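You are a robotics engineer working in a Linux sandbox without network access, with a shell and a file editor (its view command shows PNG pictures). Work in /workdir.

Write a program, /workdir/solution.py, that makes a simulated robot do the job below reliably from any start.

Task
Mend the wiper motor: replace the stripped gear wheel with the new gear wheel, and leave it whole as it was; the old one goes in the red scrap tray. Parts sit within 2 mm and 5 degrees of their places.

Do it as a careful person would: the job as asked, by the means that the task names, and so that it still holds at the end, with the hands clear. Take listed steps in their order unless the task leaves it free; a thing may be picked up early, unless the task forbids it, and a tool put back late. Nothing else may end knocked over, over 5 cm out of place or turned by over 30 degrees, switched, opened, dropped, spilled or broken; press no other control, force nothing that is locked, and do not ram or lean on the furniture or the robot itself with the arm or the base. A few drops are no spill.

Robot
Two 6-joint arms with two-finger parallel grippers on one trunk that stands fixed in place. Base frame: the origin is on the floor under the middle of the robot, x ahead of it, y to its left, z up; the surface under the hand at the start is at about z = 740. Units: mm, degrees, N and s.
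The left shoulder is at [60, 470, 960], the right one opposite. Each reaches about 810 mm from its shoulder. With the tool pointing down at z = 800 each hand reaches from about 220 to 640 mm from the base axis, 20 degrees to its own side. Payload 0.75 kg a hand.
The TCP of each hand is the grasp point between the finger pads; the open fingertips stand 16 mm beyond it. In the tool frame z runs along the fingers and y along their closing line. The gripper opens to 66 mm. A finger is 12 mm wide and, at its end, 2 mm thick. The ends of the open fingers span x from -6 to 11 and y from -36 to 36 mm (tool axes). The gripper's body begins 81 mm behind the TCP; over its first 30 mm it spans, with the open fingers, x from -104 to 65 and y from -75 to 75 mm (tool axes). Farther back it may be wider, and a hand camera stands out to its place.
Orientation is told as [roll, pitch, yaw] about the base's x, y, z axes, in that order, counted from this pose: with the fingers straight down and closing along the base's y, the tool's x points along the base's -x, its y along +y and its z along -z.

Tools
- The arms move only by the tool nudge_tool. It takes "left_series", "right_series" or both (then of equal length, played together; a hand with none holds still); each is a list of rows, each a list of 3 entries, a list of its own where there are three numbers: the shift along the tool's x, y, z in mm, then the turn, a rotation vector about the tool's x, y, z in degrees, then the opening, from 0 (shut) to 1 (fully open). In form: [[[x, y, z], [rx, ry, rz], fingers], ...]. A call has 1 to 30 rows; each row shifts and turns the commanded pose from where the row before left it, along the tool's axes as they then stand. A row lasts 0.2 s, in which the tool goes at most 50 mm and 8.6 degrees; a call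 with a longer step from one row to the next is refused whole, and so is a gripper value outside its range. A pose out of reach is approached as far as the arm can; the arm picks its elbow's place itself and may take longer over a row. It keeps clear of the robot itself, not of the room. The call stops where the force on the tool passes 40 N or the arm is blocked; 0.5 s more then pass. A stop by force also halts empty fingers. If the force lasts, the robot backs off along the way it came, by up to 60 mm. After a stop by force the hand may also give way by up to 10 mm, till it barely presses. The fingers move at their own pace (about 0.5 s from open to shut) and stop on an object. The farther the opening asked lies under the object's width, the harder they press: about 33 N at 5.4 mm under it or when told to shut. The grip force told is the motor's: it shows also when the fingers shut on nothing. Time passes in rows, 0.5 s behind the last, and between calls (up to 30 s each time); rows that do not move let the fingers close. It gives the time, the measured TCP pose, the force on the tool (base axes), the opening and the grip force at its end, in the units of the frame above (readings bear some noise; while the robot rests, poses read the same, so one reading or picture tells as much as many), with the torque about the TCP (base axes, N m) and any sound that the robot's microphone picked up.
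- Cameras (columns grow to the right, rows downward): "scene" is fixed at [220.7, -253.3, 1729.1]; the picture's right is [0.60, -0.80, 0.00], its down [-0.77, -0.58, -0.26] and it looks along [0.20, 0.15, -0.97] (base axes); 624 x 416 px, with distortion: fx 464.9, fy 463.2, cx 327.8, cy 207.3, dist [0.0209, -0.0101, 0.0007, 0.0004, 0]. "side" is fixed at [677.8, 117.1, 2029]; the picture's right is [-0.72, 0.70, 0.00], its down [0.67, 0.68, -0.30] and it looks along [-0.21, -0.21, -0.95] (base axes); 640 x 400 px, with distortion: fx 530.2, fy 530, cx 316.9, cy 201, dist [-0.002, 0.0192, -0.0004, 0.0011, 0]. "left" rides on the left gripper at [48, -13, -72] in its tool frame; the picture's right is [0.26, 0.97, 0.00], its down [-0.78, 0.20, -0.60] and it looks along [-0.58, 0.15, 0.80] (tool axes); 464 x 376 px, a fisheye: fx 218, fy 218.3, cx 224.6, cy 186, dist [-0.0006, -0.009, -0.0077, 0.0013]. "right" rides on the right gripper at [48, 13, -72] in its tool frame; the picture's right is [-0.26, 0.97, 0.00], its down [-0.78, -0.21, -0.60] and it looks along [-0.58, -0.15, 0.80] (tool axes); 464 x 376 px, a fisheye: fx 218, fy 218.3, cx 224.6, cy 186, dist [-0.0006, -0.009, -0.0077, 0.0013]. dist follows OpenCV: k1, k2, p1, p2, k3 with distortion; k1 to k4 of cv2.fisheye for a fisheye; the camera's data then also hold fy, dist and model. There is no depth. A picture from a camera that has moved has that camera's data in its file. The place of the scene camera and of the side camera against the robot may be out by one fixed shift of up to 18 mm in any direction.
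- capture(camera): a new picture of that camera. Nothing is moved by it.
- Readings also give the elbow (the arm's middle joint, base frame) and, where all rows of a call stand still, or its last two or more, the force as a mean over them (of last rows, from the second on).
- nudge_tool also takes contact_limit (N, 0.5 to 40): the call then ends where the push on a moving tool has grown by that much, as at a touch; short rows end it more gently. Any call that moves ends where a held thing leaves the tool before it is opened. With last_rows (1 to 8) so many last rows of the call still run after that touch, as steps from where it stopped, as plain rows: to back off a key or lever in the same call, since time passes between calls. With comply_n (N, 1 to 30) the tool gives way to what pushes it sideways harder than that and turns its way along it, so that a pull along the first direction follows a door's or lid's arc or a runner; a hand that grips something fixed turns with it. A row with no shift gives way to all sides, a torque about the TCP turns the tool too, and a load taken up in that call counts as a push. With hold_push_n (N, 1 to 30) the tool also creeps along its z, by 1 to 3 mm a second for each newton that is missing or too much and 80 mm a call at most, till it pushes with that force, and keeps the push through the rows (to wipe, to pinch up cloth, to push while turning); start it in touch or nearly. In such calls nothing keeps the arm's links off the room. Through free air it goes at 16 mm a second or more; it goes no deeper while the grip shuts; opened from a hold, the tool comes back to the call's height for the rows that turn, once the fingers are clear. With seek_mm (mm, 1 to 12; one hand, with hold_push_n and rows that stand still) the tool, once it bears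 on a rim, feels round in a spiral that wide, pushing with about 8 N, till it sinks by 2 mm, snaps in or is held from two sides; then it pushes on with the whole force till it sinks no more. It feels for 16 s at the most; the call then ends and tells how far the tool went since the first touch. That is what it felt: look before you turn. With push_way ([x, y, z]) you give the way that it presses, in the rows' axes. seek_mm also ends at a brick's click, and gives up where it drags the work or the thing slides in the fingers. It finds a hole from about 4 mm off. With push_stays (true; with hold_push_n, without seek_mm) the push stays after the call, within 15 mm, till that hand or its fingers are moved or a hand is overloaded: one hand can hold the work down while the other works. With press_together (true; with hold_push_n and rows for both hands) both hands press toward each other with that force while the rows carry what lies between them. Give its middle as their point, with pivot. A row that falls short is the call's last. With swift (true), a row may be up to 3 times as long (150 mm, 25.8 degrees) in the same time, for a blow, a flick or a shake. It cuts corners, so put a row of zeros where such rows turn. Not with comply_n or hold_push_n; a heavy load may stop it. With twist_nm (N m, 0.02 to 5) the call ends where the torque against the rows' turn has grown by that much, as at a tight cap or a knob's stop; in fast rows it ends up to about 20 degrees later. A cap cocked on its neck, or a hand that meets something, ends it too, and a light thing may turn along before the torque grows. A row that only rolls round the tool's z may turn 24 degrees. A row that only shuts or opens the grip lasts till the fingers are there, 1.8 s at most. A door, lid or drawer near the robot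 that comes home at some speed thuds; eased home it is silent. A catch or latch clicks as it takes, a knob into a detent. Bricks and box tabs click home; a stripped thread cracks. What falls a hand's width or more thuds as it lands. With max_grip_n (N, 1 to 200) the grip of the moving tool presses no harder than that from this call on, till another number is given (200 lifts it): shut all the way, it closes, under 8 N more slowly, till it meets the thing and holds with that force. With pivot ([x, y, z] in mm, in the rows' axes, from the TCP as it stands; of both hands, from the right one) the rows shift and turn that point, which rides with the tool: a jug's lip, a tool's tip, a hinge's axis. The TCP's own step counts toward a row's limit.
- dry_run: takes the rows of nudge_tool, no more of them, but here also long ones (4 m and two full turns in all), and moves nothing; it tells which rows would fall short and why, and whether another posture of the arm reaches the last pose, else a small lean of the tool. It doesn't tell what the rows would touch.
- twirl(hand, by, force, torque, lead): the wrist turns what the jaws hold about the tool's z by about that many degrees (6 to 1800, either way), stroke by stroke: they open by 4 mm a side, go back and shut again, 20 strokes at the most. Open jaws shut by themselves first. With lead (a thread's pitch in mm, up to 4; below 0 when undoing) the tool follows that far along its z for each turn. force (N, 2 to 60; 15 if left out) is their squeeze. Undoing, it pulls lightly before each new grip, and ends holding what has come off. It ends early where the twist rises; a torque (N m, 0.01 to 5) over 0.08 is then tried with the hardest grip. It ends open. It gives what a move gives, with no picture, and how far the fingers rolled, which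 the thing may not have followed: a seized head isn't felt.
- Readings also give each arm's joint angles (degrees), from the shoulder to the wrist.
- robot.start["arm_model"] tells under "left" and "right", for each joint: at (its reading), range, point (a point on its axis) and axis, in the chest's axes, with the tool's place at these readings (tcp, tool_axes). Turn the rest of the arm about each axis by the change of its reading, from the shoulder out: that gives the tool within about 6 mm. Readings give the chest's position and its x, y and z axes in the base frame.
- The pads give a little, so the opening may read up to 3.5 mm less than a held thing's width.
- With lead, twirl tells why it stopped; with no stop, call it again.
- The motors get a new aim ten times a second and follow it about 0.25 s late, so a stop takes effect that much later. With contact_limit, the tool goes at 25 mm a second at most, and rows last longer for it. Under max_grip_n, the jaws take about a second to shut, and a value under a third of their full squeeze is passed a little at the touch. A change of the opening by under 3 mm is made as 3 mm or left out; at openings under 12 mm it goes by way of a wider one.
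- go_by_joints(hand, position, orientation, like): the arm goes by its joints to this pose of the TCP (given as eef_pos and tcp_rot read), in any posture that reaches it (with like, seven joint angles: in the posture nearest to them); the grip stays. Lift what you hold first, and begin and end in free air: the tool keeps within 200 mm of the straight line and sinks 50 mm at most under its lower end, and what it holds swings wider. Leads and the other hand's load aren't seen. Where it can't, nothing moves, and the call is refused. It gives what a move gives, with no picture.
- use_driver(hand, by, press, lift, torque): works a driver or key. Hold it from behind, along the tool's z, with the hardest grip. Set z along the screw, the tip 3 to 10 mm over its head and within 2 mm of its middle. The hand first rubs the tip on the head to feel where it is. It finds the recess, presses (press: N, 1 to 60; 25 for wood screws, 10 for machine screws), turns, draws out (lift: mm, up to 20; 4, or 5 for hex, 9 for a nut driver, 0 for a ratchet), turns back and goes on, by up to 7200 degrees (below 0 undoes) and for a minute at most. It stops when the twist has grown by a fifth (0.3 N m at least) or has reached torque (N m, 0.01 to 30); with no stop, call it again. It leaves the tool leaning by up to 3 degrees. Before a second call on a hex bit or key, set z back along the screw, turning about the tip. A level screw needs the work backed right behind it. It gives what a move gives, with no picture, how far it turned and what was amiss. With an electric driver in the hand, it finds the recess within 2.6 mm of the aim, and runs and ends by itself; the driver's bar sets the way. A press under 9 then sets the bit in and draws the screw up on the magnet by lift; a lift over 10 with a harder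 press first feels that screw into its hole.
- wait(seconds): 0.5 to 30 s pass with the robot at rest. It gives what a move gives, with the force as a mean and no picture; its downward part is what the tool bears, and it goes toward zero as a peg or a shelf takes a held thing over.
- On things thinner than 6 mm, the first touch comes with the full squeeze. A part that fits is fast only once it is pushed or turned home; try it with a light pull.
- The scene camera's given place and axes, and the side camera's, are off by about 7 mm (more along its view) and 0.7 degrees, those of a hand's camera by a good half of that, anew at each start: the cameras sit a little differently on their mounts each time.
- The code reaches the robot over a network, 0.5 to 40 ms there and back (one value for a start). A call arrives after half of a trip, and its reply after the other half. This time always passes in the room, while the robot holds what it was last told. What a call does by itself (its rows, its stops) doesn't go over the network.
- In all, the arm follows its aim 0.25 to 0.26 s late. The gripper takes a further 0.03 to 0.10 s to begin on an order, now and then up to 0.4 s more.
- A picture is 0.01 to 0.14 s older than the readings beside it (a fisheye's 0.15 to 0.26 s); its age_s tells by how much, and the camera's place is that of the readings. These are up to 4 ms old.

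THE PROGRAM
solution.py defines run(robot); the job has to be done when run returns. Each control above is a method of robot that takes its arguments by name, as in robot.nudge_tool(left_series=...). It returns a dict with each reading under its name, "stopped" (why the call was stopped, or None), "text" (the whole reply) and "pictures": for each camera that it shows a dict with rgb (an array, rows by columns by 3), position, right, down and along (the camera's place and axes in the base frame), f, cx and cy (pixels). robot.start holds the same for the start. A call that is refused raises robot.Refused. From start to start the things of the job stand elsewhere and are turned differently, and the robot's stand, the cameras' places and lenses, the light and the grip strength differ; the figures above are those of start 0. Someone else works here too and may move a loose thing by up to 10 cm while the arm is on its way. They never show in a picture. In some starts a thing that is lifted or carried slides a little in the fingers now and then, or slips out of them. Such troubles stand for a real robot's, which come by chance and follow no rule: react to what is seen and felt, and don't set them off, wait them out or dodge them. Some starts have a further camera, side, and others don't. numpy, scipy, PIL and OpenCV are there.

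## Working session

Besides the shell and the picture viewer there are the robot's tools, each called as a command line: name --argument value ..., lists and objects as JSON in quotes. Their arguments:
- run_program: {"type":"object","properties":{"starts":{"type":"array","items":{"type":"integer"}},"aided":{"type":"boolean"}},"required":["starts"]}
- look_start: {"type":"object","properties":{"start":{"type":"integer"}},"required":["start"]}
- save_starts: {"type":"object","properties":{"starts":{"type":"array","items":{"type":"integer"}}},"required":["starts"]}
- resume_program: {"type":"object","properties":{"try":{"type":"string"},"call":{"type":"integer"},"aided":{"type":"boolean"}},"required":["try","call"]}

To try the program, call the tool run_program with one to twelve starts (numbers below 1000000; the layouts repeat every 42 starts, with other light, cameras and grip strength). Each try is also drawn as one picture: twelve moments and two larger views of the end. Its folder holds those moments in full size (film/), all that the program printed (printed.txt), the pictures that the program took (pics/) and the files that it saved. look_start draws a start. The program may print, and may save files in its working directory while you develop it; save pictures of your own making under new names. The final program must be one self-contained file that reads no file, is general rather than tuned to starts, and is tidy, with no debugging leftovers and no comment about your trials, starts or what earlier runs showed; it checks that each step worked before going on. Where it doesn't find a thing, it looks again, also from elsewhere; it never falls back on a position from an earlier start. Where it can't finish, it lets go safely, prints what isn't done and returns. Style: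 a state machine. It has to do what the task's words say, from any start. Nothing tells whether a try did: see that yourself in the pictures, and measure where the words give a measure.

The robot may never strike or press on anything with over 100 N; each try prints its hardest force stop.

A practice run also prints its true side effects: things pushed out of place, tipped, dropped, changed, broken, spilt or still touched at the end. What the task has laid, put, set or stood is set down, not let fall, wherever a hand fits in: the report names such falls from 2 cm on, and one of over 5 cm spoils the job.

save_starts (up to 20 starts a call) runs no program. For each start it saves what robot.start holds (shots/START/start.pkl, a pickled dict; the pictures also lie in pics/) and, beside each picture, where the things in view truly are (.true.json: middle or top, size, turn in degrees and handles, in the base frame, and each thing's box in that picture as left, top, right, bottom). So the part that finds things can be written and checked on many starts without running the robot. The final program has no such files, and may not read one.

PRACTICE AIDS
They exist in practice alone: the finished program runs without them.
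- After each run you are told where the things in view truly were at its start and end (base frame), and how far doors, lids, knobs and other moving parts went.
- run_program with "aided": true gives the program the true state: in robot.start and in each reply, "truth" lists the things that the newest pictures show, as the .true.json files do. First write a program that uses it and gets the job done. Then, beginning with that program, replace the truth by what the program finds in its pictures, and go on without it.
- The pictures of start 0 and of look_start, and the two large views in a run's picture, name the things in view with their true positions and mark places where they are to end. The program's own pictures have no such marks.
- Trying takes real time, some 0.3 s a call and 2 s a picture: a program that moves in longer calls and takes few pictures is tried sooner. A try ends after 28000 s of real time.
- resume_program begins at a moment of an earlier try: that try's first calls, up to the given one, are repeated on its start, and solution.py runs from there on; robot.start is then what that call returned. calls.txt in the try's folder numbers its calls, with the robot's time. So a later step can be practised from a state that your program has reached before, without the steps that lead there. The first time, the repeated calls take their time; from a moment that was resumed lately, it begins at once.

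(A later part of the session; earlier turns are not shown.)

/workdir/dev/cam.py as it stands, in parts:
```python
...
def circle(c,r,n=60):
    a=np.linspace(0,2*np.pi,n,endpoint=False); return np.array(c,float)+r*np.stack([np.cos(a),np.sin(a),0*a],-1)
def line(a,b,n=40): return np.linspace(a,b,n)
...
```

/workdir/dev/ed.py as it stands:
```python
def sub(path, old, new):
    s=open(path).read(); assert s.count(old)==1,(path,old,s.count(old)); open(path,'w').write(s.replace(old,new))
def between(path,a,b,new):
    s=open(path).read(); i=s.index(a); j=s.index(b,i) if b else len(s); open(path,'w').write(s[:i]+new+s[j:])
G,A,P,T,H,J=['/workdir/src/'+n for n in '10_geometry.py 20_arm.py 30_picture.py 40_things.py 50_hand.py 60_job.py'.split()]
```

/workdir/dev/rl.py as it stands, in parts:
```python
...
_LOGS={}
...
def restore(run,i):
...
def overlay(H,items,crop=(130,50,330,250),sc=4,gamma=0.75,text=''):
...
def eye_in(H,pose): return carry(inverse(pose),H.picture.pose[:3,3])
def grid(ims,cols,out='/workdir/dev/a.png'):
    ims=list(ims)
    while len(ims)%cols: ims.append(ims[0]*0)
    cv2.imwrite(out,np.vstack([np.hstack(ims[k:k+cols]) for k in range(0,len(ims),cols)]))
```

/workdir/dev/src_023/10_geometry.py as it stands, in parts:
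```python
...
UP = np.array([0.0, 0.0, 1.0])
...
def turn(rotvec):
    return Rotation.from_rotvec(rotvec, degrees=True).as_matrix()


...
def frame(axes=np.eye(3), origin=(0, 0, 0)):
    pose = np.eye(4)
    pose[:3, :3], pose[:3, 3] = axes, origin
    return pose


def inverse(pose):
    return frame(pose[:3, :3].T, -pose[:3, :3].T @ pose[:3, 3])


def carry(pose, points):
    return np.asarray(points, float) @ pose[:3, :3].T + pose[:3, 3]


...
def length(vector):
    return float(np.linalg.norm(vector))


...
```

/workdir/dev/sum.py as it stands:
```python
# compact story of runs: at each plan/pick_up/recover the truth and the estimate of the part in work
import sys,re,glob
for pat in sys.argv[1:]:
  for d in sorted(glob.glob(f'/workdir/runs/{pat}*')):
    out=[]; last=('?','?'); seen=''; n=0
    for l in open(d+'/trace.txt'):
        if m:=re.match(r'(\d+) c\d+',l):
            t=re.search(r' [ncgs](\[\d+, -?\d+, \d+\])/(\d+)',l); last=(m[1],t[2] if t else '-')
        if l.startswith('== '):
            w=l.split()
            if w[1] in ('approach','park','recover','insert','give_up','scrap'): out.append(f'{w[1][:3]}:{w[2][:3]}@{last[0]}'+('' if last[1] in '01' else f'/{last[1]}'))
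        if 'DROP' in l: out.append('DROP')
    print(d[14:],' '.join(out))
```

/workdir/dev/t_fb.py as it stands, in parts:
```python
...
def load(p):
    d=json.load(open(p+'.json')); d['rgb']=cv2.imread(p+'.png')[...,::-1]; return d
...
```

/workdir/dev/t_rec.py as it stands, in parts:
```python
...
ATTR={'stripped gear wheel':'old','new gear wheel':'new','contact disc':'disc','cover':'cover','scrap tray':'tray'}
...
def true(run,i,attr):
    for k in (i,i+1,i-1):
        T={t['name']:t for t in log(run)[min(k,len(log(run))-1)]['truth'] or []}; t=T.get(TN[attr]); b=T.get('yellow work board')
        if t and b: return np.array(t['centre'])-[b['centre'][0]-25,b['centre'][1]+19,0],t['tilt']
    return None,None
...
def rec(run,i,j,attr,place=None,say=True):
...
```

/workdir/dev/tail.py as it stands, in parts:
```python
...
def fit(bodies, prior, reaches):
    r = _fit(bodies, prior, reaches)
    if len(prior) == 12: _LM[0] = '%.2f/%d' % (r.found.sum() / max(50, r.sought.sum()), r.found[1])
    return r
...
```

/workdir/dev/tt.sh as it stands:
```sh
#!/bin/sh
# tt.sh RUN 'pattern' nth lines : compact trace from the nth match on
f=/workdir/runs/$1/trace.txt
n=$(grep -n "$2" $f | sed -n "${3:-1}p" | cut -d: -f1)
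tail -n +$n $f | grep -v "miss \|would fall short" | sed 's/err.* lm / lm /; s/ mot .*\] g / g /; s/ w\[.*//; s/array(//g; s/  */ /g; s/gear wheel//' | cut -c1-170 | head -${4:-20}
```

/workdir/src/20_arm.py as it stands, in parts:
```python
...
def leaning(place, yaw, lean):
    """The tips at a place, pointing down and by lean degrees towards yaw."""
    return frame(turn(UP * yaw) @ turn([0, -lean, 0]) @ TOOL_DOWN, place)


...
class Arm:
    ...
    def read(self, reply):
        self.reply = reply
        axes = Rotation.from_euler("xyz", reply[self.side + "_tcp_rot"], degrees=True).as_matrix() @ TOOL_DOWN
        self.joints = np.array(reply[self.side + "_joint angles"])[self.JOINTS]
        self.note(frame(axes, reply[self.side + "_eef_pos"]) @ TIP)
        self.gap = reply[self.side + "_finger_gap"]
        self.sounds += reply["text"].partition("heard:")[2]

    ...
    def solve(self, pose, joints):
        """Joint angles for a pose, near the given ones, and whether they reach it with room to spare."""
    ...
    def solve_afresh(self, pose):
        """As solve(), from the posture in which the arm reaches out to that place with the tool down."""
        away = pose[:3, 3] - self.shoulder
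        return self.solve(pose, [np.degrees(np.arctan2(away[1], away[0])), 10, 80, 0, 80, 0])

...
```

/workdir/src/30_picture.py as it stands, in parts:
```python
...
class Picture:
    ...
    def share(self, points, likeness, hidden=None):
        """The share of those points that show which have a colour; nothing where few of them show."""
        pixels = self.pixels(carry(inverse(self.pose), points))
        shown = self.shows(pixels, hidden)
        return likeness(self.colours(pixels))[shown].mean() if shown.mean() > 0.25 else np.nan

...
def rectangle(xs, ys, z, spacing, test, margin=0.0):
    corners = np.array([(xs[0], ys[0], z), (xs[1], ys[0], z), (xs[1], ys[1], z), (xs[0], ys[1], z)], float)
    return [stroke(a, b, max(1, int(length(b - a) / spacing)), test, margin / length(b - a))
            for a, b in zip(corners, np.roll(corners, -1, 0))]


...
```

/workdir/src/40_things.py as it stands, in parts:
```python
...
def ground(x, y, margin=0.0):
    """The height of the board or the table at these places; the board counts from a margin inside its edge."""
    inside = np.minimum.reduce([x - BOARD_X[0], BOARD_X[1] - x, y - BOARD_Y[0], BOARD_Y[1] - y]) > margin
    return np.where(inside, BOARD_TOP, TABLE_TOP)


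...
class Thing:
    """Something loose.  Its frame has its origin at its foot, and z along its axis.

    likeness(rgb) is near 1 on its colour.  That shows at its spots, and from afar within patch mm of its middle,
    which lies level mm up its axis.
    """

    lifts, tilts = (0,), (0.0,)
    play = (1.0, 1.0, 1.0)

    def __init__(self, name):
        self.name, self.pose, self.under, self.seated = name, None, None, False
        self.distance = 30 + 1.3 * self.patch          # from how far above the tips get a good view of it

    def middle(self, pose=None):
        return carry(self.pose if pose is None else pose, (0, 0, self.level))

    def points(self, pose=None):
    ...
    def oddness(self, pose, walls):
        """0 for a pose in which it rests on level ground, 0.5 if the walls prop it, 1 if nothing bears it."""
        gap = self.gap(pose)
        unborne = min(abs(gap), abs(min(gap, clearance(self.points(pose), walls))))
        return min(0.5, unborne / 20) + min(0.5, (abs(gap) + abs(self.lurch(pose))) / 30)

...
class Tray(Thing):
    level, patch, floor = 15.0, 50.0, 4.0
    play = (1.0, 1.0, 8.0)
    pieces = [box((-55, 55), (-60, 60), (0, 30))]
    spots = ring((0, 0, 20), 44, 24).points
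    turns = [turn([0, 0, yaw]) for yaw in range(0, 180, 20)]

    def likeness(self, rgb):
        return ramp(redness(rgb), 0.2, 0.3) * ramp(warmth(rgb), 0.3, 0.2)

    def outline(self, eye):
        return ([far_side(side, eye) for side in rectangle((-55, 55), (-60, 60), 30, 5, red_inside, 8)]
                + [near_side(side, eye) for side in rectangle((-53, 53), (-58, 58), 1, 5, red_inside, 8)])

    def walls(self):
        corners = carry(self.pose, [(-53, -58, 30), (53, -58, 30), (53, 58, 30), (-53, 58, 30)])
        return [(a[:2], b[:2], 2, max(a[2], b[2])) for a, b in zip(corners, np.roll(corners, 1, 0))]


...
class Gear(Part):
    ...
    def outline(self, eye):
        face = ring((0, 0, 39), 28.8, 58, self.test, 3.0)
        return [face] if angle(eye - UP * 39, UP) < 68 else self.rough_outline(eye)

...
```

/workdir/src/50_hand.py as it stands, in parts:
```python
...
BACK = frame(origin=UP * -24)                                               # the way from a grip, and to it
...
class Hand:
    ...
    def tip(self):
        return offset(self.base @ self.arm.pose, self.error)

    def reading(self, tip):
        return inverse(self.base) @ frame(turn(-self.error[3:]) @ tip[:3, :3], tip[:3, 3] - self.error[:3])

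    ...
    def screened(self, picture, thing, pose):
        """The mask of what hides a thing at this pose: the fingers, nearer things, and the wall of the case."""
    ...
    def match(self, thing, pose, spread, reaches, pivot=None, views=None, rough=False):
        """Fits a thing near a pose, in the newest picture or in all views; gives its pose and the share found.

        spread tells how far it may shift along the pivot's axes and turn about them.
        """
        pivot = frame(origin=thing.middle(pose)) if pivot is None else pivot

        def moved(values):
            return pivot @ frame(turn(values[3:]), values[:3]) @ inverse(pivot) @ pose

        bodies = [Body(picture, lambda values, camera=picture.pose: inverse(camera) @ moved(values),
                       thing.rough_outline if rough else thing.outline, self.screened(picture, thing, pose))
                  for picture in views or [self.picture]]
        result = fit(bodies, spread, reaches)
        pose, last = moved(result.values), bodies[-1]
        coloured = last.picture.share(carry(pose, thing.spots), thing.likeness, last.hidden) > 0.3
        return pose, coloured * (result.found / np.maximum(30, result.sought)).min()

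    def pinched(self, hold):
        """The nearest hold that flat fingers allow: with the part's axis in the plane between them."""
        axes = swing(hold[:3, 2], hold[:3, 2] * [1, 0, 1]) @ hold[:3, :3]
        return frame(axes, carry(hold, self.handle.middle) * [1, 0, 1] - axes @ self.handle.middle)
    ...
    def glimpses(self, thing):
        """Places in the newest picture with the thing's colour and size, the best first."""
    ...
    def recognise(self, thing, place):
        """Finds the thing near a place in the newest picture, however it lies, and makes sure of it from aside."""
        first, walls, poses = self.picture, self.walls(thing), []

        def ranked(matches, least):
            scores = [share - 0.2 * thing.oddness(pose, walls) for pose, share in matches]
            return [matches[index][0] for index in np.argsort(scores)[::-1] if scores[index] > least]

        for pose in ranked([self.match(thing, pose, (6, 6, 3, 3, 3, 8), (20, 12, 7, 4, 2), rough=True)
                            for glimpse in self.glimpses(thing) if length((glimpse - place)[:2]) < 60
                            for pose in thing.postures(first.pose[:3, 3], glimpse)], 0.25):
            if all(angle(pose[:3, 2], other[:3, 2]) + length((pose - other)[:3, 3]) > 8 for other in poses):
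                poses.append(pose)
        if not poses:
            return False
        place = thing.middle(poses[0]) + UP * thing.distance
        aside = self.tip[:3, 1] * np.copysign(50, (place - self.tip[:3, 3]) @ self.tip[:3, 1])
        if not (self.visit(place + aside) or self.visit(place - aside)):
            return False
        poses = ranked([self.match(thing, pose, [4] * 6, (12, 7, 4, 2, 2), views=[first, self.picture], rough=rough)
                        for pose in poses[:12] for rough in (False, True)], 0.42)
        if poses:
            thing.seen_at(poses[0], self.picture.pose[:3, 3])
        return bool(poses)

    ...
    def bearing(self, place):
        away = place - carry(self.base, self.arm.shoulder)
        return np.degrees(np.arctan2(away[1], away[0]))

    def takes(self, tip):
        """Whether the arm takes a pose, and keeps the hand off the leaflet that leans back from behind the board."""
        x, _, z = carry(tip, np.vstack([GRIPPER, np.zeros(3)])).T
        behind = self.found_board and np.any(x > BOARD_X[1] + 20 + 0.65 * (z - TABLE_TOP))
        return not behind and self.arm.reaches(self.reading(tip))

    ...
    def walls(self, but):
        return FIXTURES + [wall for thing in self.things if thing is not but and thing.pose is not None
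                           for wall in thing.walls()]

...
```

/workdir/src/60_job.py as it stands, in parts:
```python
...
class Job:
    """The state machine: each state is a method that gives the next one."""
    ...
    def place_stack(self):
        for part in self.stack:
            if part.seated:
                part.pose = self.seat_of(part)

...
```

```bash
cd /workdir && cp -r src dev/src_030 && python3 - <<'E'
exec(open('dev/ed.py').read())
sub(H,'''        result = fit(bodies, spread, reaches)
        pose, last = moved(result.values), bodies[-1]
        coloured = last.picture.share(carry(pose, thing.spots), thing.likeness, last.hidden) > 0.3
        return pose, coloured * (result.found / np.maximum(30, result.sought)).min()
''','''        result = fit(bodies, spread, reaches)
        return moved(result.values), (result.found / np.maximum(30, result.sought)).min()

    def coloured(self, thing, pose):
        """Whether the newest picture has the thing's colour where it would show at this pose."""
        hidden = self.screened(self.picture, thing, pose)
        return self.picture.share(carry(pose, thing.spots), thing.likeness, hidden) > 0.3
''')
sub(H,'''            scores = [share - 0.2 * thing.oddness(pose, walls) for pose, share in matches]
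''','''            scores = [share * self.coloured(thing, pose) - 0.2 * thing.oddness(pose, walls) for pose, share in matches]
''')
E
cat dev/cases.txt | head -40; cat dev/t_rec.py; cat dev/lib.py; python3 dev/sum.py 030_; for r in 030_start33 030_start35 030_start18; do tail -3 runs/$r/printed.txt | cut -c1-300; done
```

```text
023:27:68:69:new 023:30:17:18:cover 021:19:64:65:new 021:20:3:4:new 015:7:74:75:new 015:9:6:7:new 015:18:4:5:new 015:1:3:4:new 015:2:3:4:new 015:18:7:8:tray 029:33:3:4:new 029:31:24:25:new 029:35:22:23:new 029:35:27:28:new 029:35:25:26:new
exec(open('/workdir/dev/rl.py').read())
np.set_printoptions(precision=0,sign=' ',floatmode='fixed')
import time,re
ATTR={'stripped gear wheel':'old','new gear wheel':'new','contact disc':'disc','cover':'cover','scrap tray':'tray'}
TN={'old':'stripped gear wheel','new':'new gear wheel','disc':'contact disc','cover':'gear case cover','tray':'red scrap tray'}
def true(run,i,attr):
    for k in (i,i+1,i-1):
        T={t['name']:t for t in log(run)[min(k,len(log(run))-1)]['truth'] or []}; t=T.get(TN[attr]); b=T.get('yellow work board')
        if t and b: return np.array(t['centre'])-[b['centre'][0]-25,b['centre'][1]+19,0],t['tilt']
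    return None,None
def centre(t,p): return carry(p,UP*(t.tiers[-1][2]/2 if hasattr(t,'tiers') else 15))
def rec(run,i,j,attr,place=None,say=True):
    Jb,Hd,e=restore(run,i); t=getattr(Jb,attr); t.pose=None; H2=restore(run,j)[1]
    for o in Jb.parts: o.seated=o.pose is not None and o is not t and length(o.pose[:2,3])<3
    def view(*a): Hd.picture=H2.picture; return True
    Hd.visit=view; ms=[]; m0=Hd.match
    def m(*a,**k):
        r=m0(*a,**k)
        if len(k.get('views',[]))==2: ms.append(r)
        return r
    tc,tt=true(run,i,attr)
    if place is None: place=Hd.tip[:3,3]
    Hd.match=m; t0=time.time(); ok=Hd.recognise(t,place)
    def d(p): a=p[:3,2]; return f"{centre(t,p)} t{angle(a,UP):.0f} az{np.degrees(np.arctan2(a[1],a[0])):.0f}"
    ms.sort(key=lambda r:0.2*t.oddness(r[0],Hd.walls(t))-r[1]); other=[r for r in ms if angle(r[0][:3,2],ms[0][0][:3,2])>12]
    good=ok and tc is not None and length(centre(t,t.pose)-tc)<5 and abs(angle(t.pose[:3,2],UP)-tt)<8
    if say is True or not good: print('ok ' if good else 'BAD' if ok else 'no ',run[:3]+run[9:],i,j,attr,'%.0fs'%(time.time()-t0),'true',tc,tt,'|',*([f'{ms[0][1]:.2f} o{t.oddness(ms[0][0],Hd.walls(t)):.1f}',d(t.pose if ok else ms[0][0])] if ms else []),*(['| 2nd',f'{other[0][1]:.2f} t{angle(other[0][0][:3,2],UP):.0f} o{t.oddness(other[0][0],Hd.walls(t)):.1f}'] if other else []))
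    return good,(ms[0][1] if ms else 0)
if __name__=='__main__':
    for a in sys.argv[1:]:
        r,s,i,j,attr=a.split(':'); rec(f'{r}_start{s}',int(i),int(j),attr)
import glob,sys
np_src=''.join(open(f).read() for f in sorted(glob.glob('/workdir/src/[1-6]0_*.py')))
exec(np_src)
import pickle
np.set_printoptions(suppress=True,linewidth=200,precision=2)
030_start18 app:new@17/- par:new@24/179 app:new@28/143 app:new@37/143 par:new@45/143 app:new@50/47 DROP app:new@63/90 app:new@65/90 app:new@68/90 app:new@71/90 app:new@74/90 app:new@77/90 app:new@80/90 par:new@89/91 app:new@94/47 DROP app:new@105/90 app:new@107/90 app:new@110/90 app:new@113/90 app:new@116/90 app:new@119/90 app:new@122/90 app:new@125/90 app:new@128/90 app:new@131/90 app:new@134/90 app:new@137/90 app:new@140/90 app:new@143/90 app:new@146/90 app:new@149/90 app:new@152/90 app:new@155/90 app:new@158/90 app:new@161/90 app:new@164/90 app:new@167/90 app:new@170/90 app:new@173/90 app:new@176/90 app:new@179/90 app:new@182/90 app:new@185/90 app:new@188/90 app:new@191/90 app:new@194/90 app:new@197/90 giv:new@200/90
030_start33 app:new@6/- app:new@9 DROP app:new@23/90 par:new@34/90 app:new@39/47 rec:new@49/47 app:cov@51/46 par:cov@59/4 giv:cov@60/2 par:cov@60/2 giv:cov@60/2
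030_start35 app:new@8/- DROP app:new@21/47 DROP app:new@32/90 app:new@34/90 app:new@37/90 app:new@40/90 app:new@43/90 app:new@46/90 app:new@50/90 app:new@53/90 giv:new@57/90
030_start36 app:new@6/- app:new@9 DROP app:new@23/46 DROP app:cov@37/25 par:cov@46/2 app:con@50 par:con@57 app:str@61 scr:str@71/2 app:new@76 ins:new@87 app:con@95 ins:con@103 app:cov@119 ins:cov@129
030_start38 app:new@6/- app:new@9 DROP app:new@24/90 par:new@31/90 app:new@36/46 DROP app:new@47/90 par:new@58/91 app:cov@63/47 par:cov@69 app:con@73 par:con@82 app:str@86 scr:str@94 app:new@99 ins:new@109/5 app:con@121 ins:con@129/2 app:cov@135 ins:cov@143/2
030_start39 app:new@6/- app:new@9 app:new@13 DROP app:new@34/90 par:new@41/91 app:new@46/47 DROP app:new@57/90 par:new@67/90 app:cov@72/47 par:cov@79 app:con@83 par:con@91 app:str@95 scr:str@107 app:new@112 ins:new@123 app:con@134 ins:con@144/2 app:cov@155 ins:cov@166
cannot go on (Failed): there is no room for the cover
not done: the new gear wheel is not in its place; the contact disc is not in its place; the cover is not in its place; the stripped gear wheel is not in the scrap tray
appr:new appr:new TOSS appr:new park:new appr:new reco:new appr:cov park:cov give:cov park:cov give:cov lowe:cov with:cov looks 61
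cannot go on (OutOfReach): [ 403. -154.  806.]
not done: the new gear wheel is not in its place; the contact disc is not in its place; the cover is not in its place; the stripped gear wheel is not in the scrap tray
appr:new TOSS appr:new TOSS appr:new appr:new appr:new appr:new appr:new appr:new appr:new appr:new give:new with:new looks 58
cannot go on (Failed): too many attempts
not done: the new gear wheel is not in its place; the contact disc is not in its place; the cover is not in its place; the stripped gear wheel is not in the scrap tray
appr:new park:new appr:new appr:new park:new appr:new TOSS appr:new appr:new appr:new appr:new appr:new appr:new appr:new park:new appr:new TOSS appr:new appr:new appr:new appr:new appr:new appr:new appr:new appr:new appr:new appr:new appr:new appr:new appr:new appr:new appr:new appr:new appr:new ap
```

```bash
cd /workdir && tail -22 runs/030_start35/trace.txt | cut -c1-260; echo; dev/tt.sh 030_start18 "== find_things" 1 40
```

```text
        miss [ 0.3  1.   0.4 -0.   0.2  0.1] p 25.0 push None drift [0.07, -0.2, 0.99, 0.05, -0.85, 0.07] heave 2.8
53 c222 approach tip [ -20.1 -131.9  826.2] err [-0.2  0.3  0.1 -0.6  0.1 -0. ] bias [-0.   0.  -0.3 -1.   1.  -0.7] lm 0.95/35 mot [ 0.1  0.6 -0.   0.3 -0.   0.1] F [0.6 0.7 0.9] g 27.6  [] n[390, -189, 781]/90 w[442, -87, 778]/1
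== grasp new gear wheel t 296.6
      new gear wheel False [0.0, 0.0, 0.0, 0.0] (array([ -41.2, -150.5,  781.4]), array([-49.9, -28.2]))
        miss [ 0.2  0.7  0.4  0.1 -0.2 -0.1] p 4 push None drift [0.04, -0.15, 0.98, 0.05, -0.76, -0.03] heave 2.8
== approach new gear wheel t 299.5
        miss [-0.2 -1.3 -1.3  0.  -0.1 -0.3] p 25.0 push None drift [0.11, -0.14, 0.73, 0.05, -0.52, -0.16] heave 2.8
54 c227 approach tip [ -41.  -152.1  844.3] err [ 0.2  0.1  0.9  0.1  0.1 -0.1] bias [-0.   0.  -0.3 -1.   1.  -0.7] lm 0.95/38 mot [ 0.   0.6 -0.   0.4 -0.   0.1] F [2.4 1.7 0.5] g 27.6  [] n[390, -189, 781]/90 w[442, -87, 778]/1
        miss [-1.1 -1.   0.8 -0.2 -0.1  0.2] p 25.0 push None drift [0.04, 0.03, 0.56, 0.17, -0.55, -0.16] heave 2.8
55 c230 approach tip [ -75.6 -114.   848.2] err [ 0.4 -0.3 -0.3  0.1  0.1 -0. ] bias [-0.   0.  -0.3 -1.   1.  -0.7] lm 1.00/7 mot [ 0.   0.6 -0.   0.4 -0.   0.1] F [-1.7 -2.1 -0.4] g 27.6  [('new', 0.25), ('new', 0.11), ('new', 0.16)] n[390, -189, 781]/90 w[4
      new gear wheel True [0.7, 0.7, 0.69, 0.69] (array([ -41.1, -150.4,  781.4]), array([-50., -28.]))
        miss [1.9 0.8 0.6 0.  0.2 0.1] p 25.0 push None drift [0.11, -0.24, 1.04, 0.28, -0.8, 0.23] heave 2.8
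56 c237 approach tip [ -21.1 -126.   862.8] err [ 0.   0.7 -0.1 -0.6  0.   0. ] bias [-0.   0.  -0.3 -1.   1.  -0.7] lm 0.91/34 mot [ 0.1  0.6 -0.   0.3 -0.   0.1] F [0.9 1.4 0.2] g 27.6  [] n[390, -189, 781]/90 w[442, -87, 778]/1
== grasp new gear wheel t 320.1
      new gear wheel True [0.57] (array([ -41.8, -150.6,  781.4]), array([-50. , -28.1]))
        miss [ 0.6  1.   1.1  0.2 -0.1  0.1] p 10 push None drift [0.09, -0.19, 1.14, 0.3, -0.78, 0.27] heave 2.8
57 c239 grasp tip [ -23.2 -128.6  791.1] err [-0.6  0.6  0.2 -0.4 -0.3  0.2] bias [-0.   0.  -0.3 -1.   1.  -0.7] lm 0.58/0 mot [ 0.1  0.6 -0.   0.3 -0.   0.1] F [ 0.3 -0.2  0.7] g 27.6  [] n[390, -189, 781]/90 w[442, -87, 778]/1
      new gear wheel False [0.0, 0.0, 0.0, 0.0] (array([ -41.8, -150.6,  781.4]), array([-50. , -28.1]))
== give_up new gear wheel t 323.4
== withdraw new gear wheel t 323.4
        miss [-0.6 -0.9 -8.  -0.5  0.6  0. ] p 12 push None drift [0.09, -0.38, 1.16, 0.22, -0.64, 0.27] heave 3.2
        miss [-1.2 -1.6  0.5  0.1 -0.3 -0.4] p 25.0 push None drift [0.06, -0.24, 0.75, 0.31, -0.42, -0.02] heave 2.9

== find_things None t 13.5
3 c15 find_things tip [-86.4 -65.7 850. ] lm 0.93/41 g 66.0 []
 new  False [] None
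4 c18 find_things tip [ 194.6 -200.7 845.7] lm 1.00/0 g 66.0 []
 new  False [] None
5 c21 find_things tip [-175.2 -45.4 848.4] lm 0.92/21 g 66.0 []
 new  False [] None
6 c24 find_things tip [-110.2 -129.5 947.3] lm 0.80/59 g 66.0 []
7 c27 find_things tip [ -74.4 -129.1 850.8] lm 0.87/71 g 66.0 []
8 c30 find_things tip [-110.1 -94.9 837.4] lm 0.92/46 g 66.0 [('new', 0.53), ('new', 0.46), ('new', 0.55)]
 new  True [0.83, 0.83, 0.59, 0.59] ([ -71.3, -125.3, 773. ]), [-0., 0.]))
9 c33 find_things tip [ -49.4 -253.5 863.6] lm 0.78/13 g 66.0 []
10 c36 find_things tip [ -42.1 -336.6 860.2] lm 0.70/0 g 66.0 [('scr', 0.05), ('scr', 0.06), ('scr', 0.4)]
 scrap tray False [0.39, 0.39, 0.21, 0.21] None
11 c39 find_things tip [-110.6 -134.7 949.5] lm 0.79/61 g 66.0 []
12 c42 find_things tip [ -52.6 -291. 861.3] lm 0.76/0 g 66.0 []
13 c45 find_things tip [ -93.9 -252.7 862. ] lm 0.80/37 g 66.0 [('scr', 0.04), ('scr', 0.07), ('scr', 0.46)]
 scrap tray False [0.4, 0.4, 0.38, 0.38] None
14 c48 find_things tip [-130.4 37. 946. ] lm 0.97/80 g 66.0 []
15 c51 find_things tip [-107.6 -288.8 951.2] lm 0.86/37 g 66.0 []
16 c54 find_things tip [ -60.1 -301.6 862.1] lm 0.74/0 g 66.0 []
17 c57 find_things tip [ -96.1 -245.5 861.5] lm 0.80/37 g 66.0 [('scr', 0.06), ('scr', 0.03), ('scr', 0.46)]
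 scrap tray True [0.81, 0.81, 0.35, 0.35] ([ -75.4, -289.2, 767. ]), [-0., -0.]))
== approach new  t 64.5
18 c60 approach tip [ -70.9 -127.6 833.2] lm 0.95/67 g 66.0 [] n[355, -116, 779]/180
 new  True [0.85] ([ -71.9, -125.2, 773. ]), [-0., 0.]))
19 c66 approach tip [ -75.8 -127.2 826.1] lm 0.89/14 g 28.1 [] n[355, -116, 779]/180
== grasp new  t 71.3
 new  True [0.66] ([ -71.1, -124.8, 773. ]), [-0., 0.]))
20 c68 grasp tip [ -73.3 -128.4 807.7] lm 0.77/13 g 28.1 [] n[355, -116, 779]/180
 new  True [0.59] ([ -71. , -124.5, 773. ]), [-0., -0.]))
21 c70 grasp tip [ -72.9 -126.8 792.7] lm 0.77/10 g 28.1 [] n[355, -116, 779]/180
 new  False [0.47, 0.47] ([ -71. , -124.5, 773. ]), [-0., -0.]))
22 c72 grasp tip [ -70.1 -124.3 788.7] lm 0.79/9 g 28.1 [] n[355, -116, 779]/180
 new  True [0.65] ([ -71.3, -124.8, 773. ]), [-0., -0.]))
23 c74 grasp tip [ -70.4 -123.5 788.9] lm 0.88/0 g 8.9 [] n[355, -116, 779]/179
 new  True [0.73] ([ -71.6, -125.7, 773. ]), [-0., -0.]))
== pick_up new  t 79.2
24 c76 pick_up tip [ -70. -124.2 802.8] lm 0.91/0 g 8.9 new foot [ -71.2 -126.8 40.4] ax [ 0.3 -0.6] hold [ 1.5 -0.3 -6.6] [14.1 -0.2] [('new', 0.71)] n[356, -117, 793]/1
== park new  t 81.8
```

```bash
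cd /workdir && ls shots | tr '\n' ' '; python3 - <<'E'
import json,glob
for s in range(42):
    fs=sorted(glob.glob(f'/workdir/shots/{s}/pics/*.true.json'))
    T={}
    for f in fs:
        d=json.load(open(f)); d=d if isinstance(d,list) else d.get('things',d)
        for t in d: T[t['name']]=t
    n=T.get('new gear wheel'); tr=T.get('red scrap tray'); b=T.get('yellow work board')
    f=lambda t: t and ([int(v) for v in t.get('centre',t.get('top',[0]))],t.get('tilt'))
    print(s,f(n),f(tr),f(b))
E
python3 dev/t_rec.py 030:18:9:10:tray 030:18:12:13:tray 030:18:16:17:tray; cat dev/showrec.py
```

```text
0 1 10 1000 102 11 12 13 135 14 144 15 16 17 177 18 19 2 20 2000 21 219 22 23 24 25 26 27 28 29 3 30 3000 31 32 33 34 35 36 37 38 39 4 40 41 42 43 44 5 50000 51 52 6 60 60001 7 700002 8 9 93 0 ([321, -183, 779], 0) ([507, -265, 767], 0) ([452, -60, 761], 0)
1 ([336, -230, 779], 0) ([457, -215, 767], 0) ([402, -10, 761], 0)
2 ([330, -309, 779], 0) ([507, -265, 767], 0) ([452, -60, 761], 0)
3 ([312, -53, 779], 0) ([507, -215, 767], 0) ([452, -10, 761], 0)
4 ([326, -181, 779], 0) ([507, -265, 767], 0) ([452, -60, 761], 0)
5 ([330, -132, 779], 0) ([507, -265, 767], 0) ([452, -60, 761], 0)
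6 ([323, -218, 779], 0) ([507, -265, 767], 0) ([452, -60, 761], 0)
7 ([323, -96, 779], 0) ([507, -265, 767], 0) ([452, -60, 761], 0)
8 ([319, -273, 779], 0) ([457, -215, 767], 0) ([402, -10, 761], 0)
9 ([300, -306, 761], 47) ([457, -215, 767], 0) ([402, -10, 761], 0)
10 ([263, -297, 779], 0) ([407, -265, 767], 0) ([352, -60, 761], 0)
11 ([295, -243, 779], 0) ([457, -215, 767], 0) ([402, -10, 761], 0)
12 ([294, -198, 779], 0) ([457, -215, 767], 0) ([402, -10, 761], 0)
13 ([322, -247, 779], 0) ([507, -265, 767], 0) ([452, -60, 761], 0)
14 ([308, -256, 779], 0) ([457, -215, 767], 0) ([402, -10, 761], 0)
15 ([228, -44, 779], 0) ([407, -215, 767], 0) ([352, -10, 761], 0)
16 ([332, -228, 779], 0) ([457, -215, 767], 0) ([402, -10, 761], 0)
17 ([304, -213, 779], 0) ([457, -215, 767], 0) ([402, -10, 761], 0)
18 ([332, -53, 779], 0) ([353, -280, 767], 0) ([452, -10, 761], 0)
19 ([343, -75, 779], 0) ([507, -215, 767], 0) ([452, -10, 761], 0)
20 ([321, -9, 779], 0) ([507, -215, 767], 0) ([452, -10, 761], 0)
21 ([341, -232, 779], 0) ([457, -215, 767], 0) ([402, -10, 761], 0)
22 ([334, -283, 779], 0) ([457, -215, 767], 0) ([402, -10, 761], 0)
23 ([346, -226, 779], 0) ([457, -215, 767], 0) ([402, -10, 761], 0)
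24 ([341, -208, 779], 0) ([457, -215, 767], 0) ([402, -10, 761], 0)
25 ([326, -232, 779], 0) ([469, -270, 767], 0) ([452, -60, 761], 0)
26 ([335, -169, 779], 0) ([507, -265, 767], 0) ([452, -60, 761], 0)
27 ([323, -174, 779], 0) ([507, -215, 767], 0) ([452, -10, 761], 0)
28 ([320, -266, 779], 0) ([457, -215, 767], 0) ([402, -10, 761], 0)
29 ([317, -251, 779], 0) ([457, -215, 767], 0) ([402, -10, 761], 0)
30 ([327, -272, 779], 0) ([507, -265, 767], 0) ([452, -60, 761], 0)
31 ([306, -233, 779], 0) ([457, -215, 767], 0) ([402, -10, 761], 0)
32 ([293, -217, 779], 0) ([407, -215, 767], 0) ([352, -10, 761], 0)
33 ([309, -256, 779], 0) ([457, -215, 767], 0) ([402, -10, 761], 0)
34 ([321, -53, 779], 0) ([507, -265, 767], 0) ([452, -60, 761], 0)
35 ([321, -279, 779], 0) ([507, -265, 767], 0) ([452, -60, 761], 0)
36 ([286, -206, 779], 0) ([457, -215, 767], 0) ([402, -10, 761], 0)
37 ([334, -306, 761], 47) ([457, -215, 767], 0) ([402, -10, 761], 0)
38 ([323, -300, 779], 0) ([507, -265, 767], 0) ([452, -60, 761], 0)
39 ([315, -153, 779], 0) ([507, -265, 767], 0) ([452, -60, 761], 0)
40 ([285, -173, 779], 0) ([457, -215, 767], 0) ([402, -10, 761], 0)
41 ([319, -243, 779], 0) ([457, -215, 767], 0) ([402, -10, 761], 0)
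no  03018 9 10 tray 0s true [ -74. -289.  767.] 0 | 0.39 o0.4 [ -70. -297.  765.] t2 az-47
no  03018 12 13 tray 0s true [ -74. -289.  767.] 0 | 0.40 o0.1 [ -72. -297.  767.] t1 az76
ok  03018 16 17 tray 0s true [ -74. -289.  767.] 0 | 0.81 o0.5 [ -75. -289.  767.] t0 az-105
exec(open('/workdir/dev/t_rec.py').read().split("if __name__")[0])
ims=[]
for a in sys.argv[1].split(','):
    r,s,i,j,attr=a.split(':'); run=f'{r}_start{s}'
    Jb,Hd,e=restore(run,int(i)); t=getattr(Jb,attr); t.pose=None; H2=restore(run,int(j))[1]; P1=Hd.picture
    for o in Jb.parts: o.seated=o.pose is not None and o is not t and length(o.pose[:2,3])<3
    def view(*a): Hd.picture=H2.picture; return True
    Hd.visit=view; ms=[]; m0=Hd.match
    def m(*a,**k):
        r=m0(*a,**k); ms.append((len(k.get('views',[0])),r[1]-0.2*t.oddness(r[0],Hd.walls(t)),r[0])); return r
    Hd.match=m; Hd.recognise(t,Hd.tip[:3,3]); pose=max(ms,key=lambda m:m[:2])[2] if ms else None
    for P in (P1,H2.picture):
        Hd.picture=P; u,v=(P.pixels(carry(inverse(P.pose),t.middle(pose))) if pose is not None else np.array([225,140])).astype(int).clip(85,[370,280])
        im=overlay(Hd,[],crop=(u-80,v-80,u+80,v+80),sc=2.3,text=a)
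        for ed in (t.rough_outline(eye_in(Hd,pose)) if pose is not None else []):
            if not len(ed.points): continue
            cp=inverse(P.pose)@pose; px=P.pixels(carry(cp,ed.points)); al=P.pixels(carry(cp,ed.points+.1*ed.tangents))-px
            f,g=P.edges(px,unit(al)[:,::-1]*[-1,1],2,ed.test,0*px[:,0])
            for (x,y),ok in zip(px,g&(np.linalg.norm(f-px,axis=1)<1)): cv2.circle(im,(int((x-u+80.5)*2.3),int((y-v+80.5)*2.3)),1,(0,200,0) if ok else (0,0,255),-1)
        ims.append(im)
grid(ims,4)
```

```bash
cd /workdir && cat > dev/t_tray.py <<'E'
exec(open('/workdir/dev/t_rec.py').read().split("if __name__")[0])
ims=[]
for a in sys.argv[1].split(','):
    r,s,i,j,attr=a.split(':'); run=f'{r}_start{s}'
    Jb,Hd,e=restore(run,int(i)); t=getattr(Jb,attr); t.pose=None; H2=restore(run,int(j))[1]; P1=Hd.picture
    for o in Jb.parts: o.seated=o.pose is not None and o is not t and length(o.pose[:2,3])<3
    print(a,'glimpses',Hd.glimpses(t))
    def view(*a): Hd.picture=H2.picture; return True
    Hd.visit=view; ms=[]; m0=Hd.match
    def m(*a,**k):
        r=m0(*a,**k); ms.append((len(k.get('views',[0])),r[1]-0.2*t.oddness(r[0],Hd.walls(t)),r[0])); return r
    Hd.match=m; Hd.recognise(t,Hd.tip[:3,3]); pose=max(ms,key=lambda m:m[:2])[2] if ms else None
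    print([(m[0],round(m[1],2),m[2][:3,3].round().tolist()) for m in ms])
    for P in (P1,H2.picture):
        Hd.picture=P
        ims.append(overlay(Hd,[(pose,t.outline(eye_in(Hd,pose)),(0,255,0))],crop=(0,0,464,300),sc=1.2,text=a))
grid(ims,2)
E
python3 dev/t_tray.py 030:18:9:10:tray,030:18:12:13:tray,030:18:16:17:tray
```

```text
030:18:9:10:tray glimpses [array([ -58., -306.,  767.])]
[(1, np.float64(0.34), [-71.0, -296.0, 750.0]), (1, np.float64(0.02), [-60.0, -300.0, 751.0]), (1, np.float64(0.06), [-60.0, -298.0, 752.0]), (1, np.float64(0.27), [-55.0, -295.0, 749.0]), (1, np.float64(0.24), [-55.0, -295.0, 750.0]), (1, np.float64(0.07), [-60.0, -303.0, 751.0]), (1, np.float64(0.02), [-57.0, -304.0, 751.0]), (1, np.float64(0.04), [-58.0, -300.0, 751.0]), (1, np.float64(0.36), [-71.0, -296.0, 750.0]), (2, np.float64(0.31), [-71.0, -296.0, 750.0]), (2, np.float64(0.31), [-71.0, -296.0, 750.0]), (2, np.float64(0.1), [-55.0, -296.0, 749.0]), (2, np.float64(0.1), [-55.0, -296.0, 749.0])]
030:18:12:13:tray glimpses [array([ -58., -305.,  767.])]
[(1, np.float64(0.41), [-71.0, -296.0, 751.0]), (1, np.float64(0.04), [-62.0, -300.0, 752.0]), (1, np.float64(0.06), [-60.0, -298.0, 752.0]), (1, np.float64(0.34), [-56.0, -295.0, 749.0]), (1, np.float64(0.33), [-56.0, -295.0, 749.0]), (1, np.float64(0.02), [-62.0, -305.0, 751.0]), (1, np.float64(0.03), [-60.0, -301.0, 752.0]), (1, np.float64(0.05), [-61.0, -296.0, 752.0]), (1, np.float64(0.41), [-71.0, -296.0, 751.0]), (2, np.float64(0.37), [-72.0, -297.0, 752.0]), (2, np.float64(0.37), [-72.0, -297.0, 752.0]), (2, np.float64(0.25), [-56.0, -296.0, 750.0]), (2, np.float64(0.25), [-56.0, -296.0, 750.0])]
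030:18:16:17:tray glimpses [array([ -59., -305.,  767.])]
[(1, np.float64(0.42), [-72.0, -297.0, 751.0]), (1, np.float64(0.05), [-62.0, -300.0, 753.0]), (1, np.float64(0.05), [-63.0, -301.0, 752.0]), (1, np.float64(0.84), [-74.0, -290.0, 749.0]), (1, np.float64(0.84), [-74.0, -290.0, 749.0]), (1, np.float64(0.05), [-62.0, -305.0, 752.0]), (1, np.float64(0.05), [-64.0, -305.0, 752.0]), (1, np.float64(0.03), [-61.0, -300.0, 752.0]), (1, np.float64(0.43), [-72.0, -297.0, 751.0]), (2, np.float64(0.71), [-75.0, -290.0, 750.0]), (2, np.float64(0.71), [-75.0, -290.0, 750.0]), (2, np.float64(0.28), [-72.0, -297.0, 752.0]), (2, np.float64(0.28), [-72.0, -297.0, 752.0])]
```

View /workdir/dev/a.png

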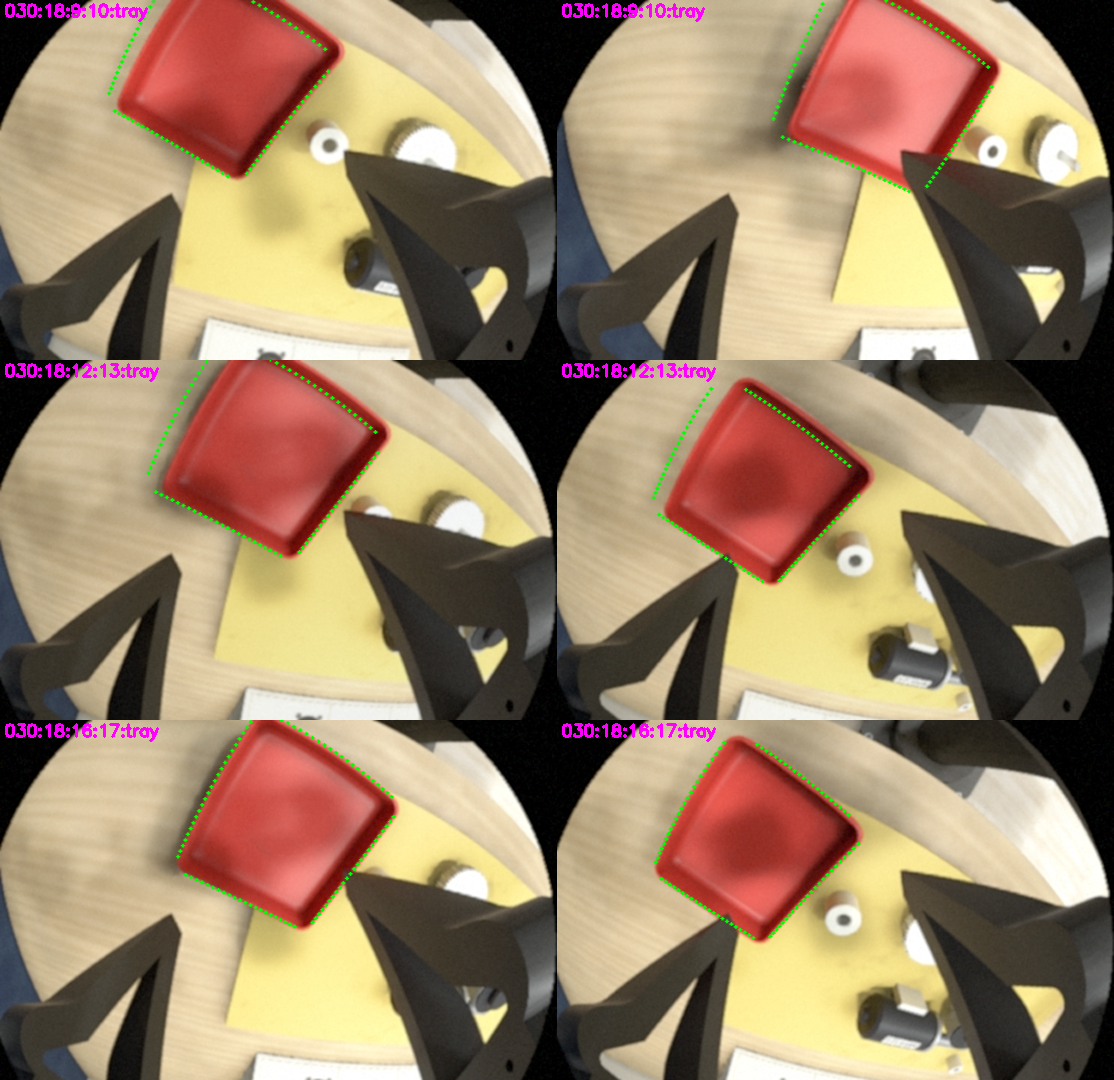

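```bash
cd /workdir && python3 - <<'E'
exec(open('dev/ed.py').read())
sub(T,'''    lifts, tilts = (0,), (0.0,)
    play = (1.0, 1.0, 1.0)
''','''    lifts, tilts = (0,), (0.0,)
    play, reaches = (1.0, 1.0, 1.0), (20, 12, 7, 4, 2)
''')
sub(T,'''    play = (1.0, 1.0, 8.0)
''','''    play, reaches = (1.0, 1.0, 8.0), (50, 35, 20, 12, 7, 4, 2)
''')
sub(H,'''(6, 6, 3, 3, 3, 8), (20, 12, 7, 4, 2), rough=True)''','''(spread, spread, 3, 3, 3, 8), thing.reaches, rough=True)''')
sub(H,'''        first, walls, poses = self.picture, self.walls(thing), []
''','''        first, walls, spread, poses = self.picture, self.walls(thing), 0.3 * thing.reaches[0], []
''')
E
cat > dev/t_all.py <<'E'
# replays every two-view recognition of a kind of thing in these runs
exec(open('/workdir/dev/t_rec.py').read().split("if __name__")[0])
attr=sys.argv[1]; name={v:k for k,v in ATTR.items()}[attr]; res=[]
for pat in sys.argv[2:]:
  for d in sorted(glob.glob(f'/workdir/runs/{pat}*')):
    try: L=[l for l in open(d+'/trace.txt') if 'miss ' not in l and 'REPLY' not in l]
    except OSError: continue
    run=d[14:]
    for k,l in enumerate(L):
        if re.match(rf'\s+{name} (True|False) \[[^\]]*,[^\]]*,[^\]]*,',l) and (m:=re.match(r'(\d+) c',L[k-1])) and '(' in L[k-1]:
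            j=int(m[1])
            if true(run,j-1,attr)[0] is None: continue
            res.append(rec(run,j-1,j,attr,say=False))
    _LOGS.clear()
print(len(res),'good',sum(r[0] for r in res),'shares',np.percentile([r[1]*100 for r in res],[0,10,50]))
E
time python3 dev/t_all.py tray 021 022 023 029 030; python3 dev/t_rec.py 030:18:9:10:tray 030:18:12:13:tray 030:18:16:17:tray
```

```text
29 good 29 shares [ 50.  64.  79.]
ok  03018 9 10 tray 0s true [ -74. -289.  767.] 0 | 0.65 o0.3 [ -74. -290.  767.] t0 az-121
ok  03018 12 13 tray 0s true [ -74. -289.  767.] 0 | 0.67 o0.4 [ -75. -289.  767.] t0 az-105
ok  03018 16 17 tray 0s true [ -74. -289.  767.] 0 | 0.81 o0.5 [ -75. -289.  767.] t0 az-105
real	0m15.176s
user	0m14.216s
sys	0m0.509s
```

```bash
cd /workdir && cat > dev/t_room.py <<'E'
exec(open('/workdir/dev/rl.py').read())
import json
class R:
    start=_START; Refused=KeyError
    @staticmethod
    def dry_run(**k): return {'text':''}
def layout(s):
    T={}
    for f in sorted(glob.glob(f'/workdir/shots/{s}/pics/*.true.json')):
        d=json.load(open(f)); d=d if isinstance(d,list) else d.get('things',d)
        for t in d: T[t['name']]=t
    return T
def job(s):
    T=layout(s); b=T['yellow work board']['centre']; o=np.array([b[0]-25,b[1]+19,0])
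    J=Job(R); H=J.hand; H.base=frame(origin=-o); H.found_board=True; J.place_stack()
    J.new.pose=frame(origin=np.array(T['new gear wheel']['centre'])-o-UP*27)
    J.tray.pose=frame(turn(UP*T['red scrap tray'].get('turn',0)),np.array(T['red scrap tray']['centre'])-o-UP*15)
    return J,H
if __name__=='__main__':
  ims=[]
  for s in map(int,sys.argv[1].split(',')):
    J,H=job(s); im=np.full((700,460,3),255,np.uint8); px=lambda p:(int(p[0]+240),int(300-p[1]))
    cv2.rectangle(im,px((-125,-294)),px((175,256)),(0,220,255),-1)
    for x in range(-230,200,10):
        for y in range(-390,290,10):
            p=np.array([x,y,ground(x,y)],float); ok=[H.takes(leaning(p+UP*70,H.bearing(p),l)) and H.takes(leaning(p+UP*15,H.bearing(p),l)) for l in (0,15)]
            if any(ok) and carry(inverse(H.base),p)[0]>240: cv2.circle(im,px(p),2,(0,160,0) if ok[0] else (255,0,0),-1)
    for a,b,r,t in H.walls(None): cv2.line(im,px(a),px(b),(60,60,60),int(2*r))
    cv2.putText(im,str(s),(5,20),0,.7,(0,0,0),2); ims.append(cv2.resize(im,None,fx=.75,fy=.75,interpolation=cv2.INTER_AREA))
  grid(ims,4)
E
time python3 dev/t_room.py 0,3,33,10,15,18,25,8
```

```text
real	4m43.793s
user	4m39.572s
sys	0m0.097s
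```

View /workdir/dev/a.png

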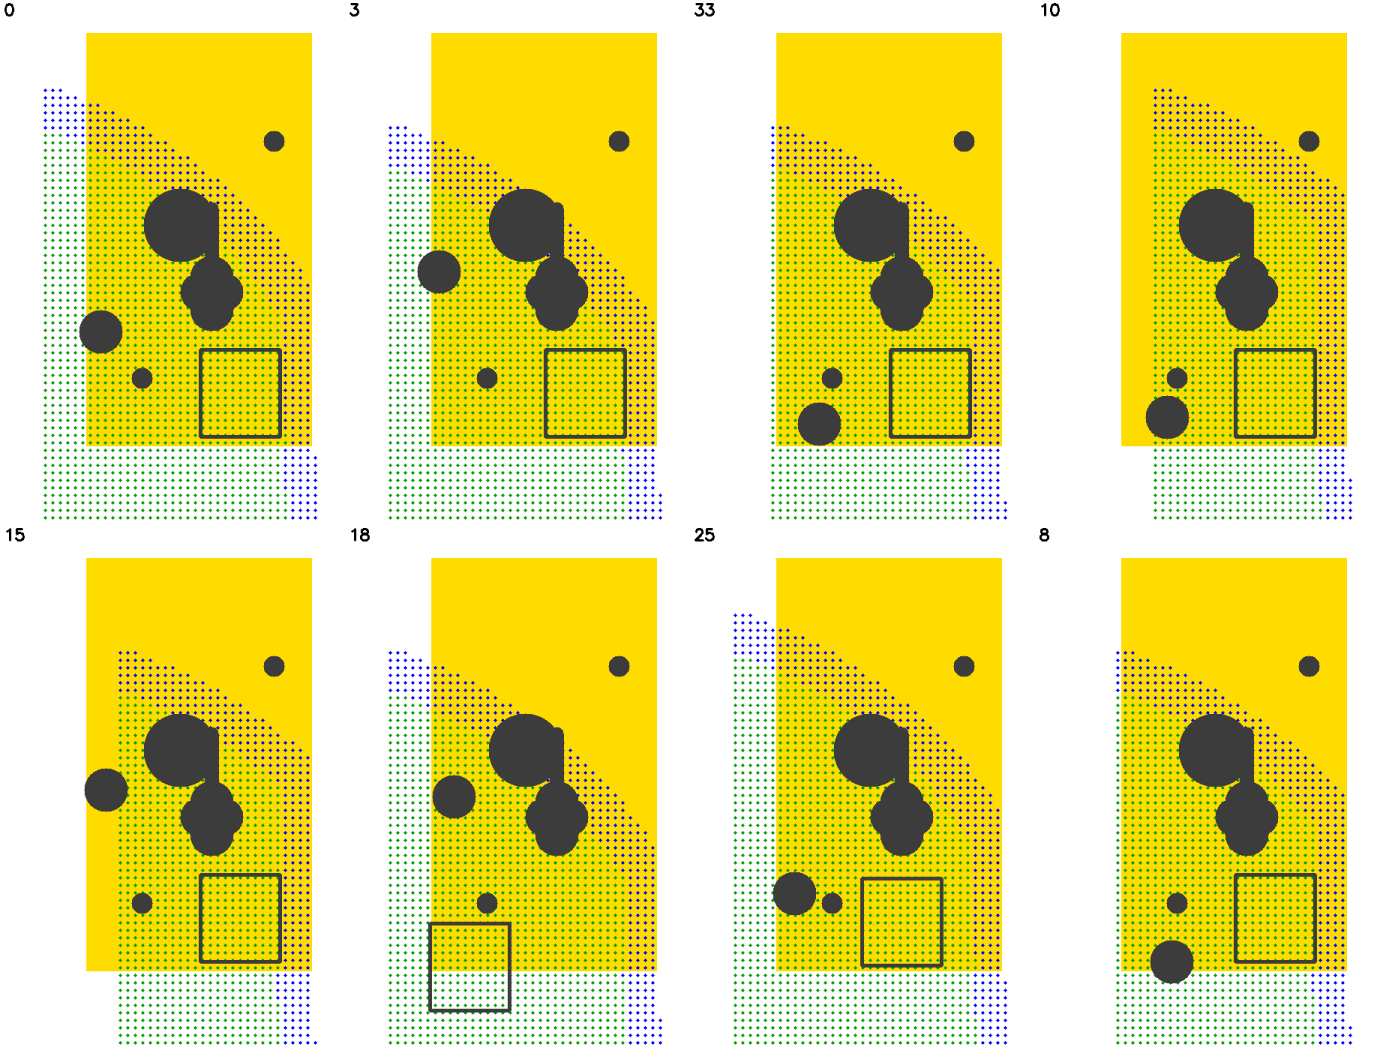

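```bash
cd /workdir && cat > dev/t_x.py <<'E'
exec(open('/workdir/dev/rl.py').read())
for i in (53,56,57):
    J,H,e=restore('030_start35',i); H.arm.joints=e['q']; print(i,e['q'],e['bias'])
print(H.arm.limits.T)
g=H.reading(H.tip@BACK); print(g[:3,3],H.arm.solve(g,e['q']),H.arm.solve_afresh(g))
g=H.reading(H.short if 0 else H.tip); print(H.arm.solve(g,e['q']))
E
python3 dev/t_x.py
```

```text
53 [  46.1    46.83   63.41  -12.02   95.19 -157.99] [-0.04  0.02 -0.32 -0.99  0.98 -0.73]
56 [  54.81   57.93   46.55  -34.05  116.94 -149.  ] [-0.04  0.01 -0.3  -0.99  0.99 -0.74]
57 [  54.73   63.36   49.55  -31.74  108.99 -143.65] [-0.04  0.01 -0.3  -0.99  0.99 -0.74]
[[-175. -104.    2. -175. -105. -175.]
 [ 175.   70.  178.  175.  126.  175.]]
[ 403.23 -154.04  805.59] (array([  55.92,   66.43,   40.27,  -32.28,  114.83, -146.18]), False) (array([  55.92,   66.43,   40.27,  -32.28,  114.83, -146.18]), False)
(array([  54.74,   63.39,   49.49,  -31.74,  109.01, -143.67]), True)
```

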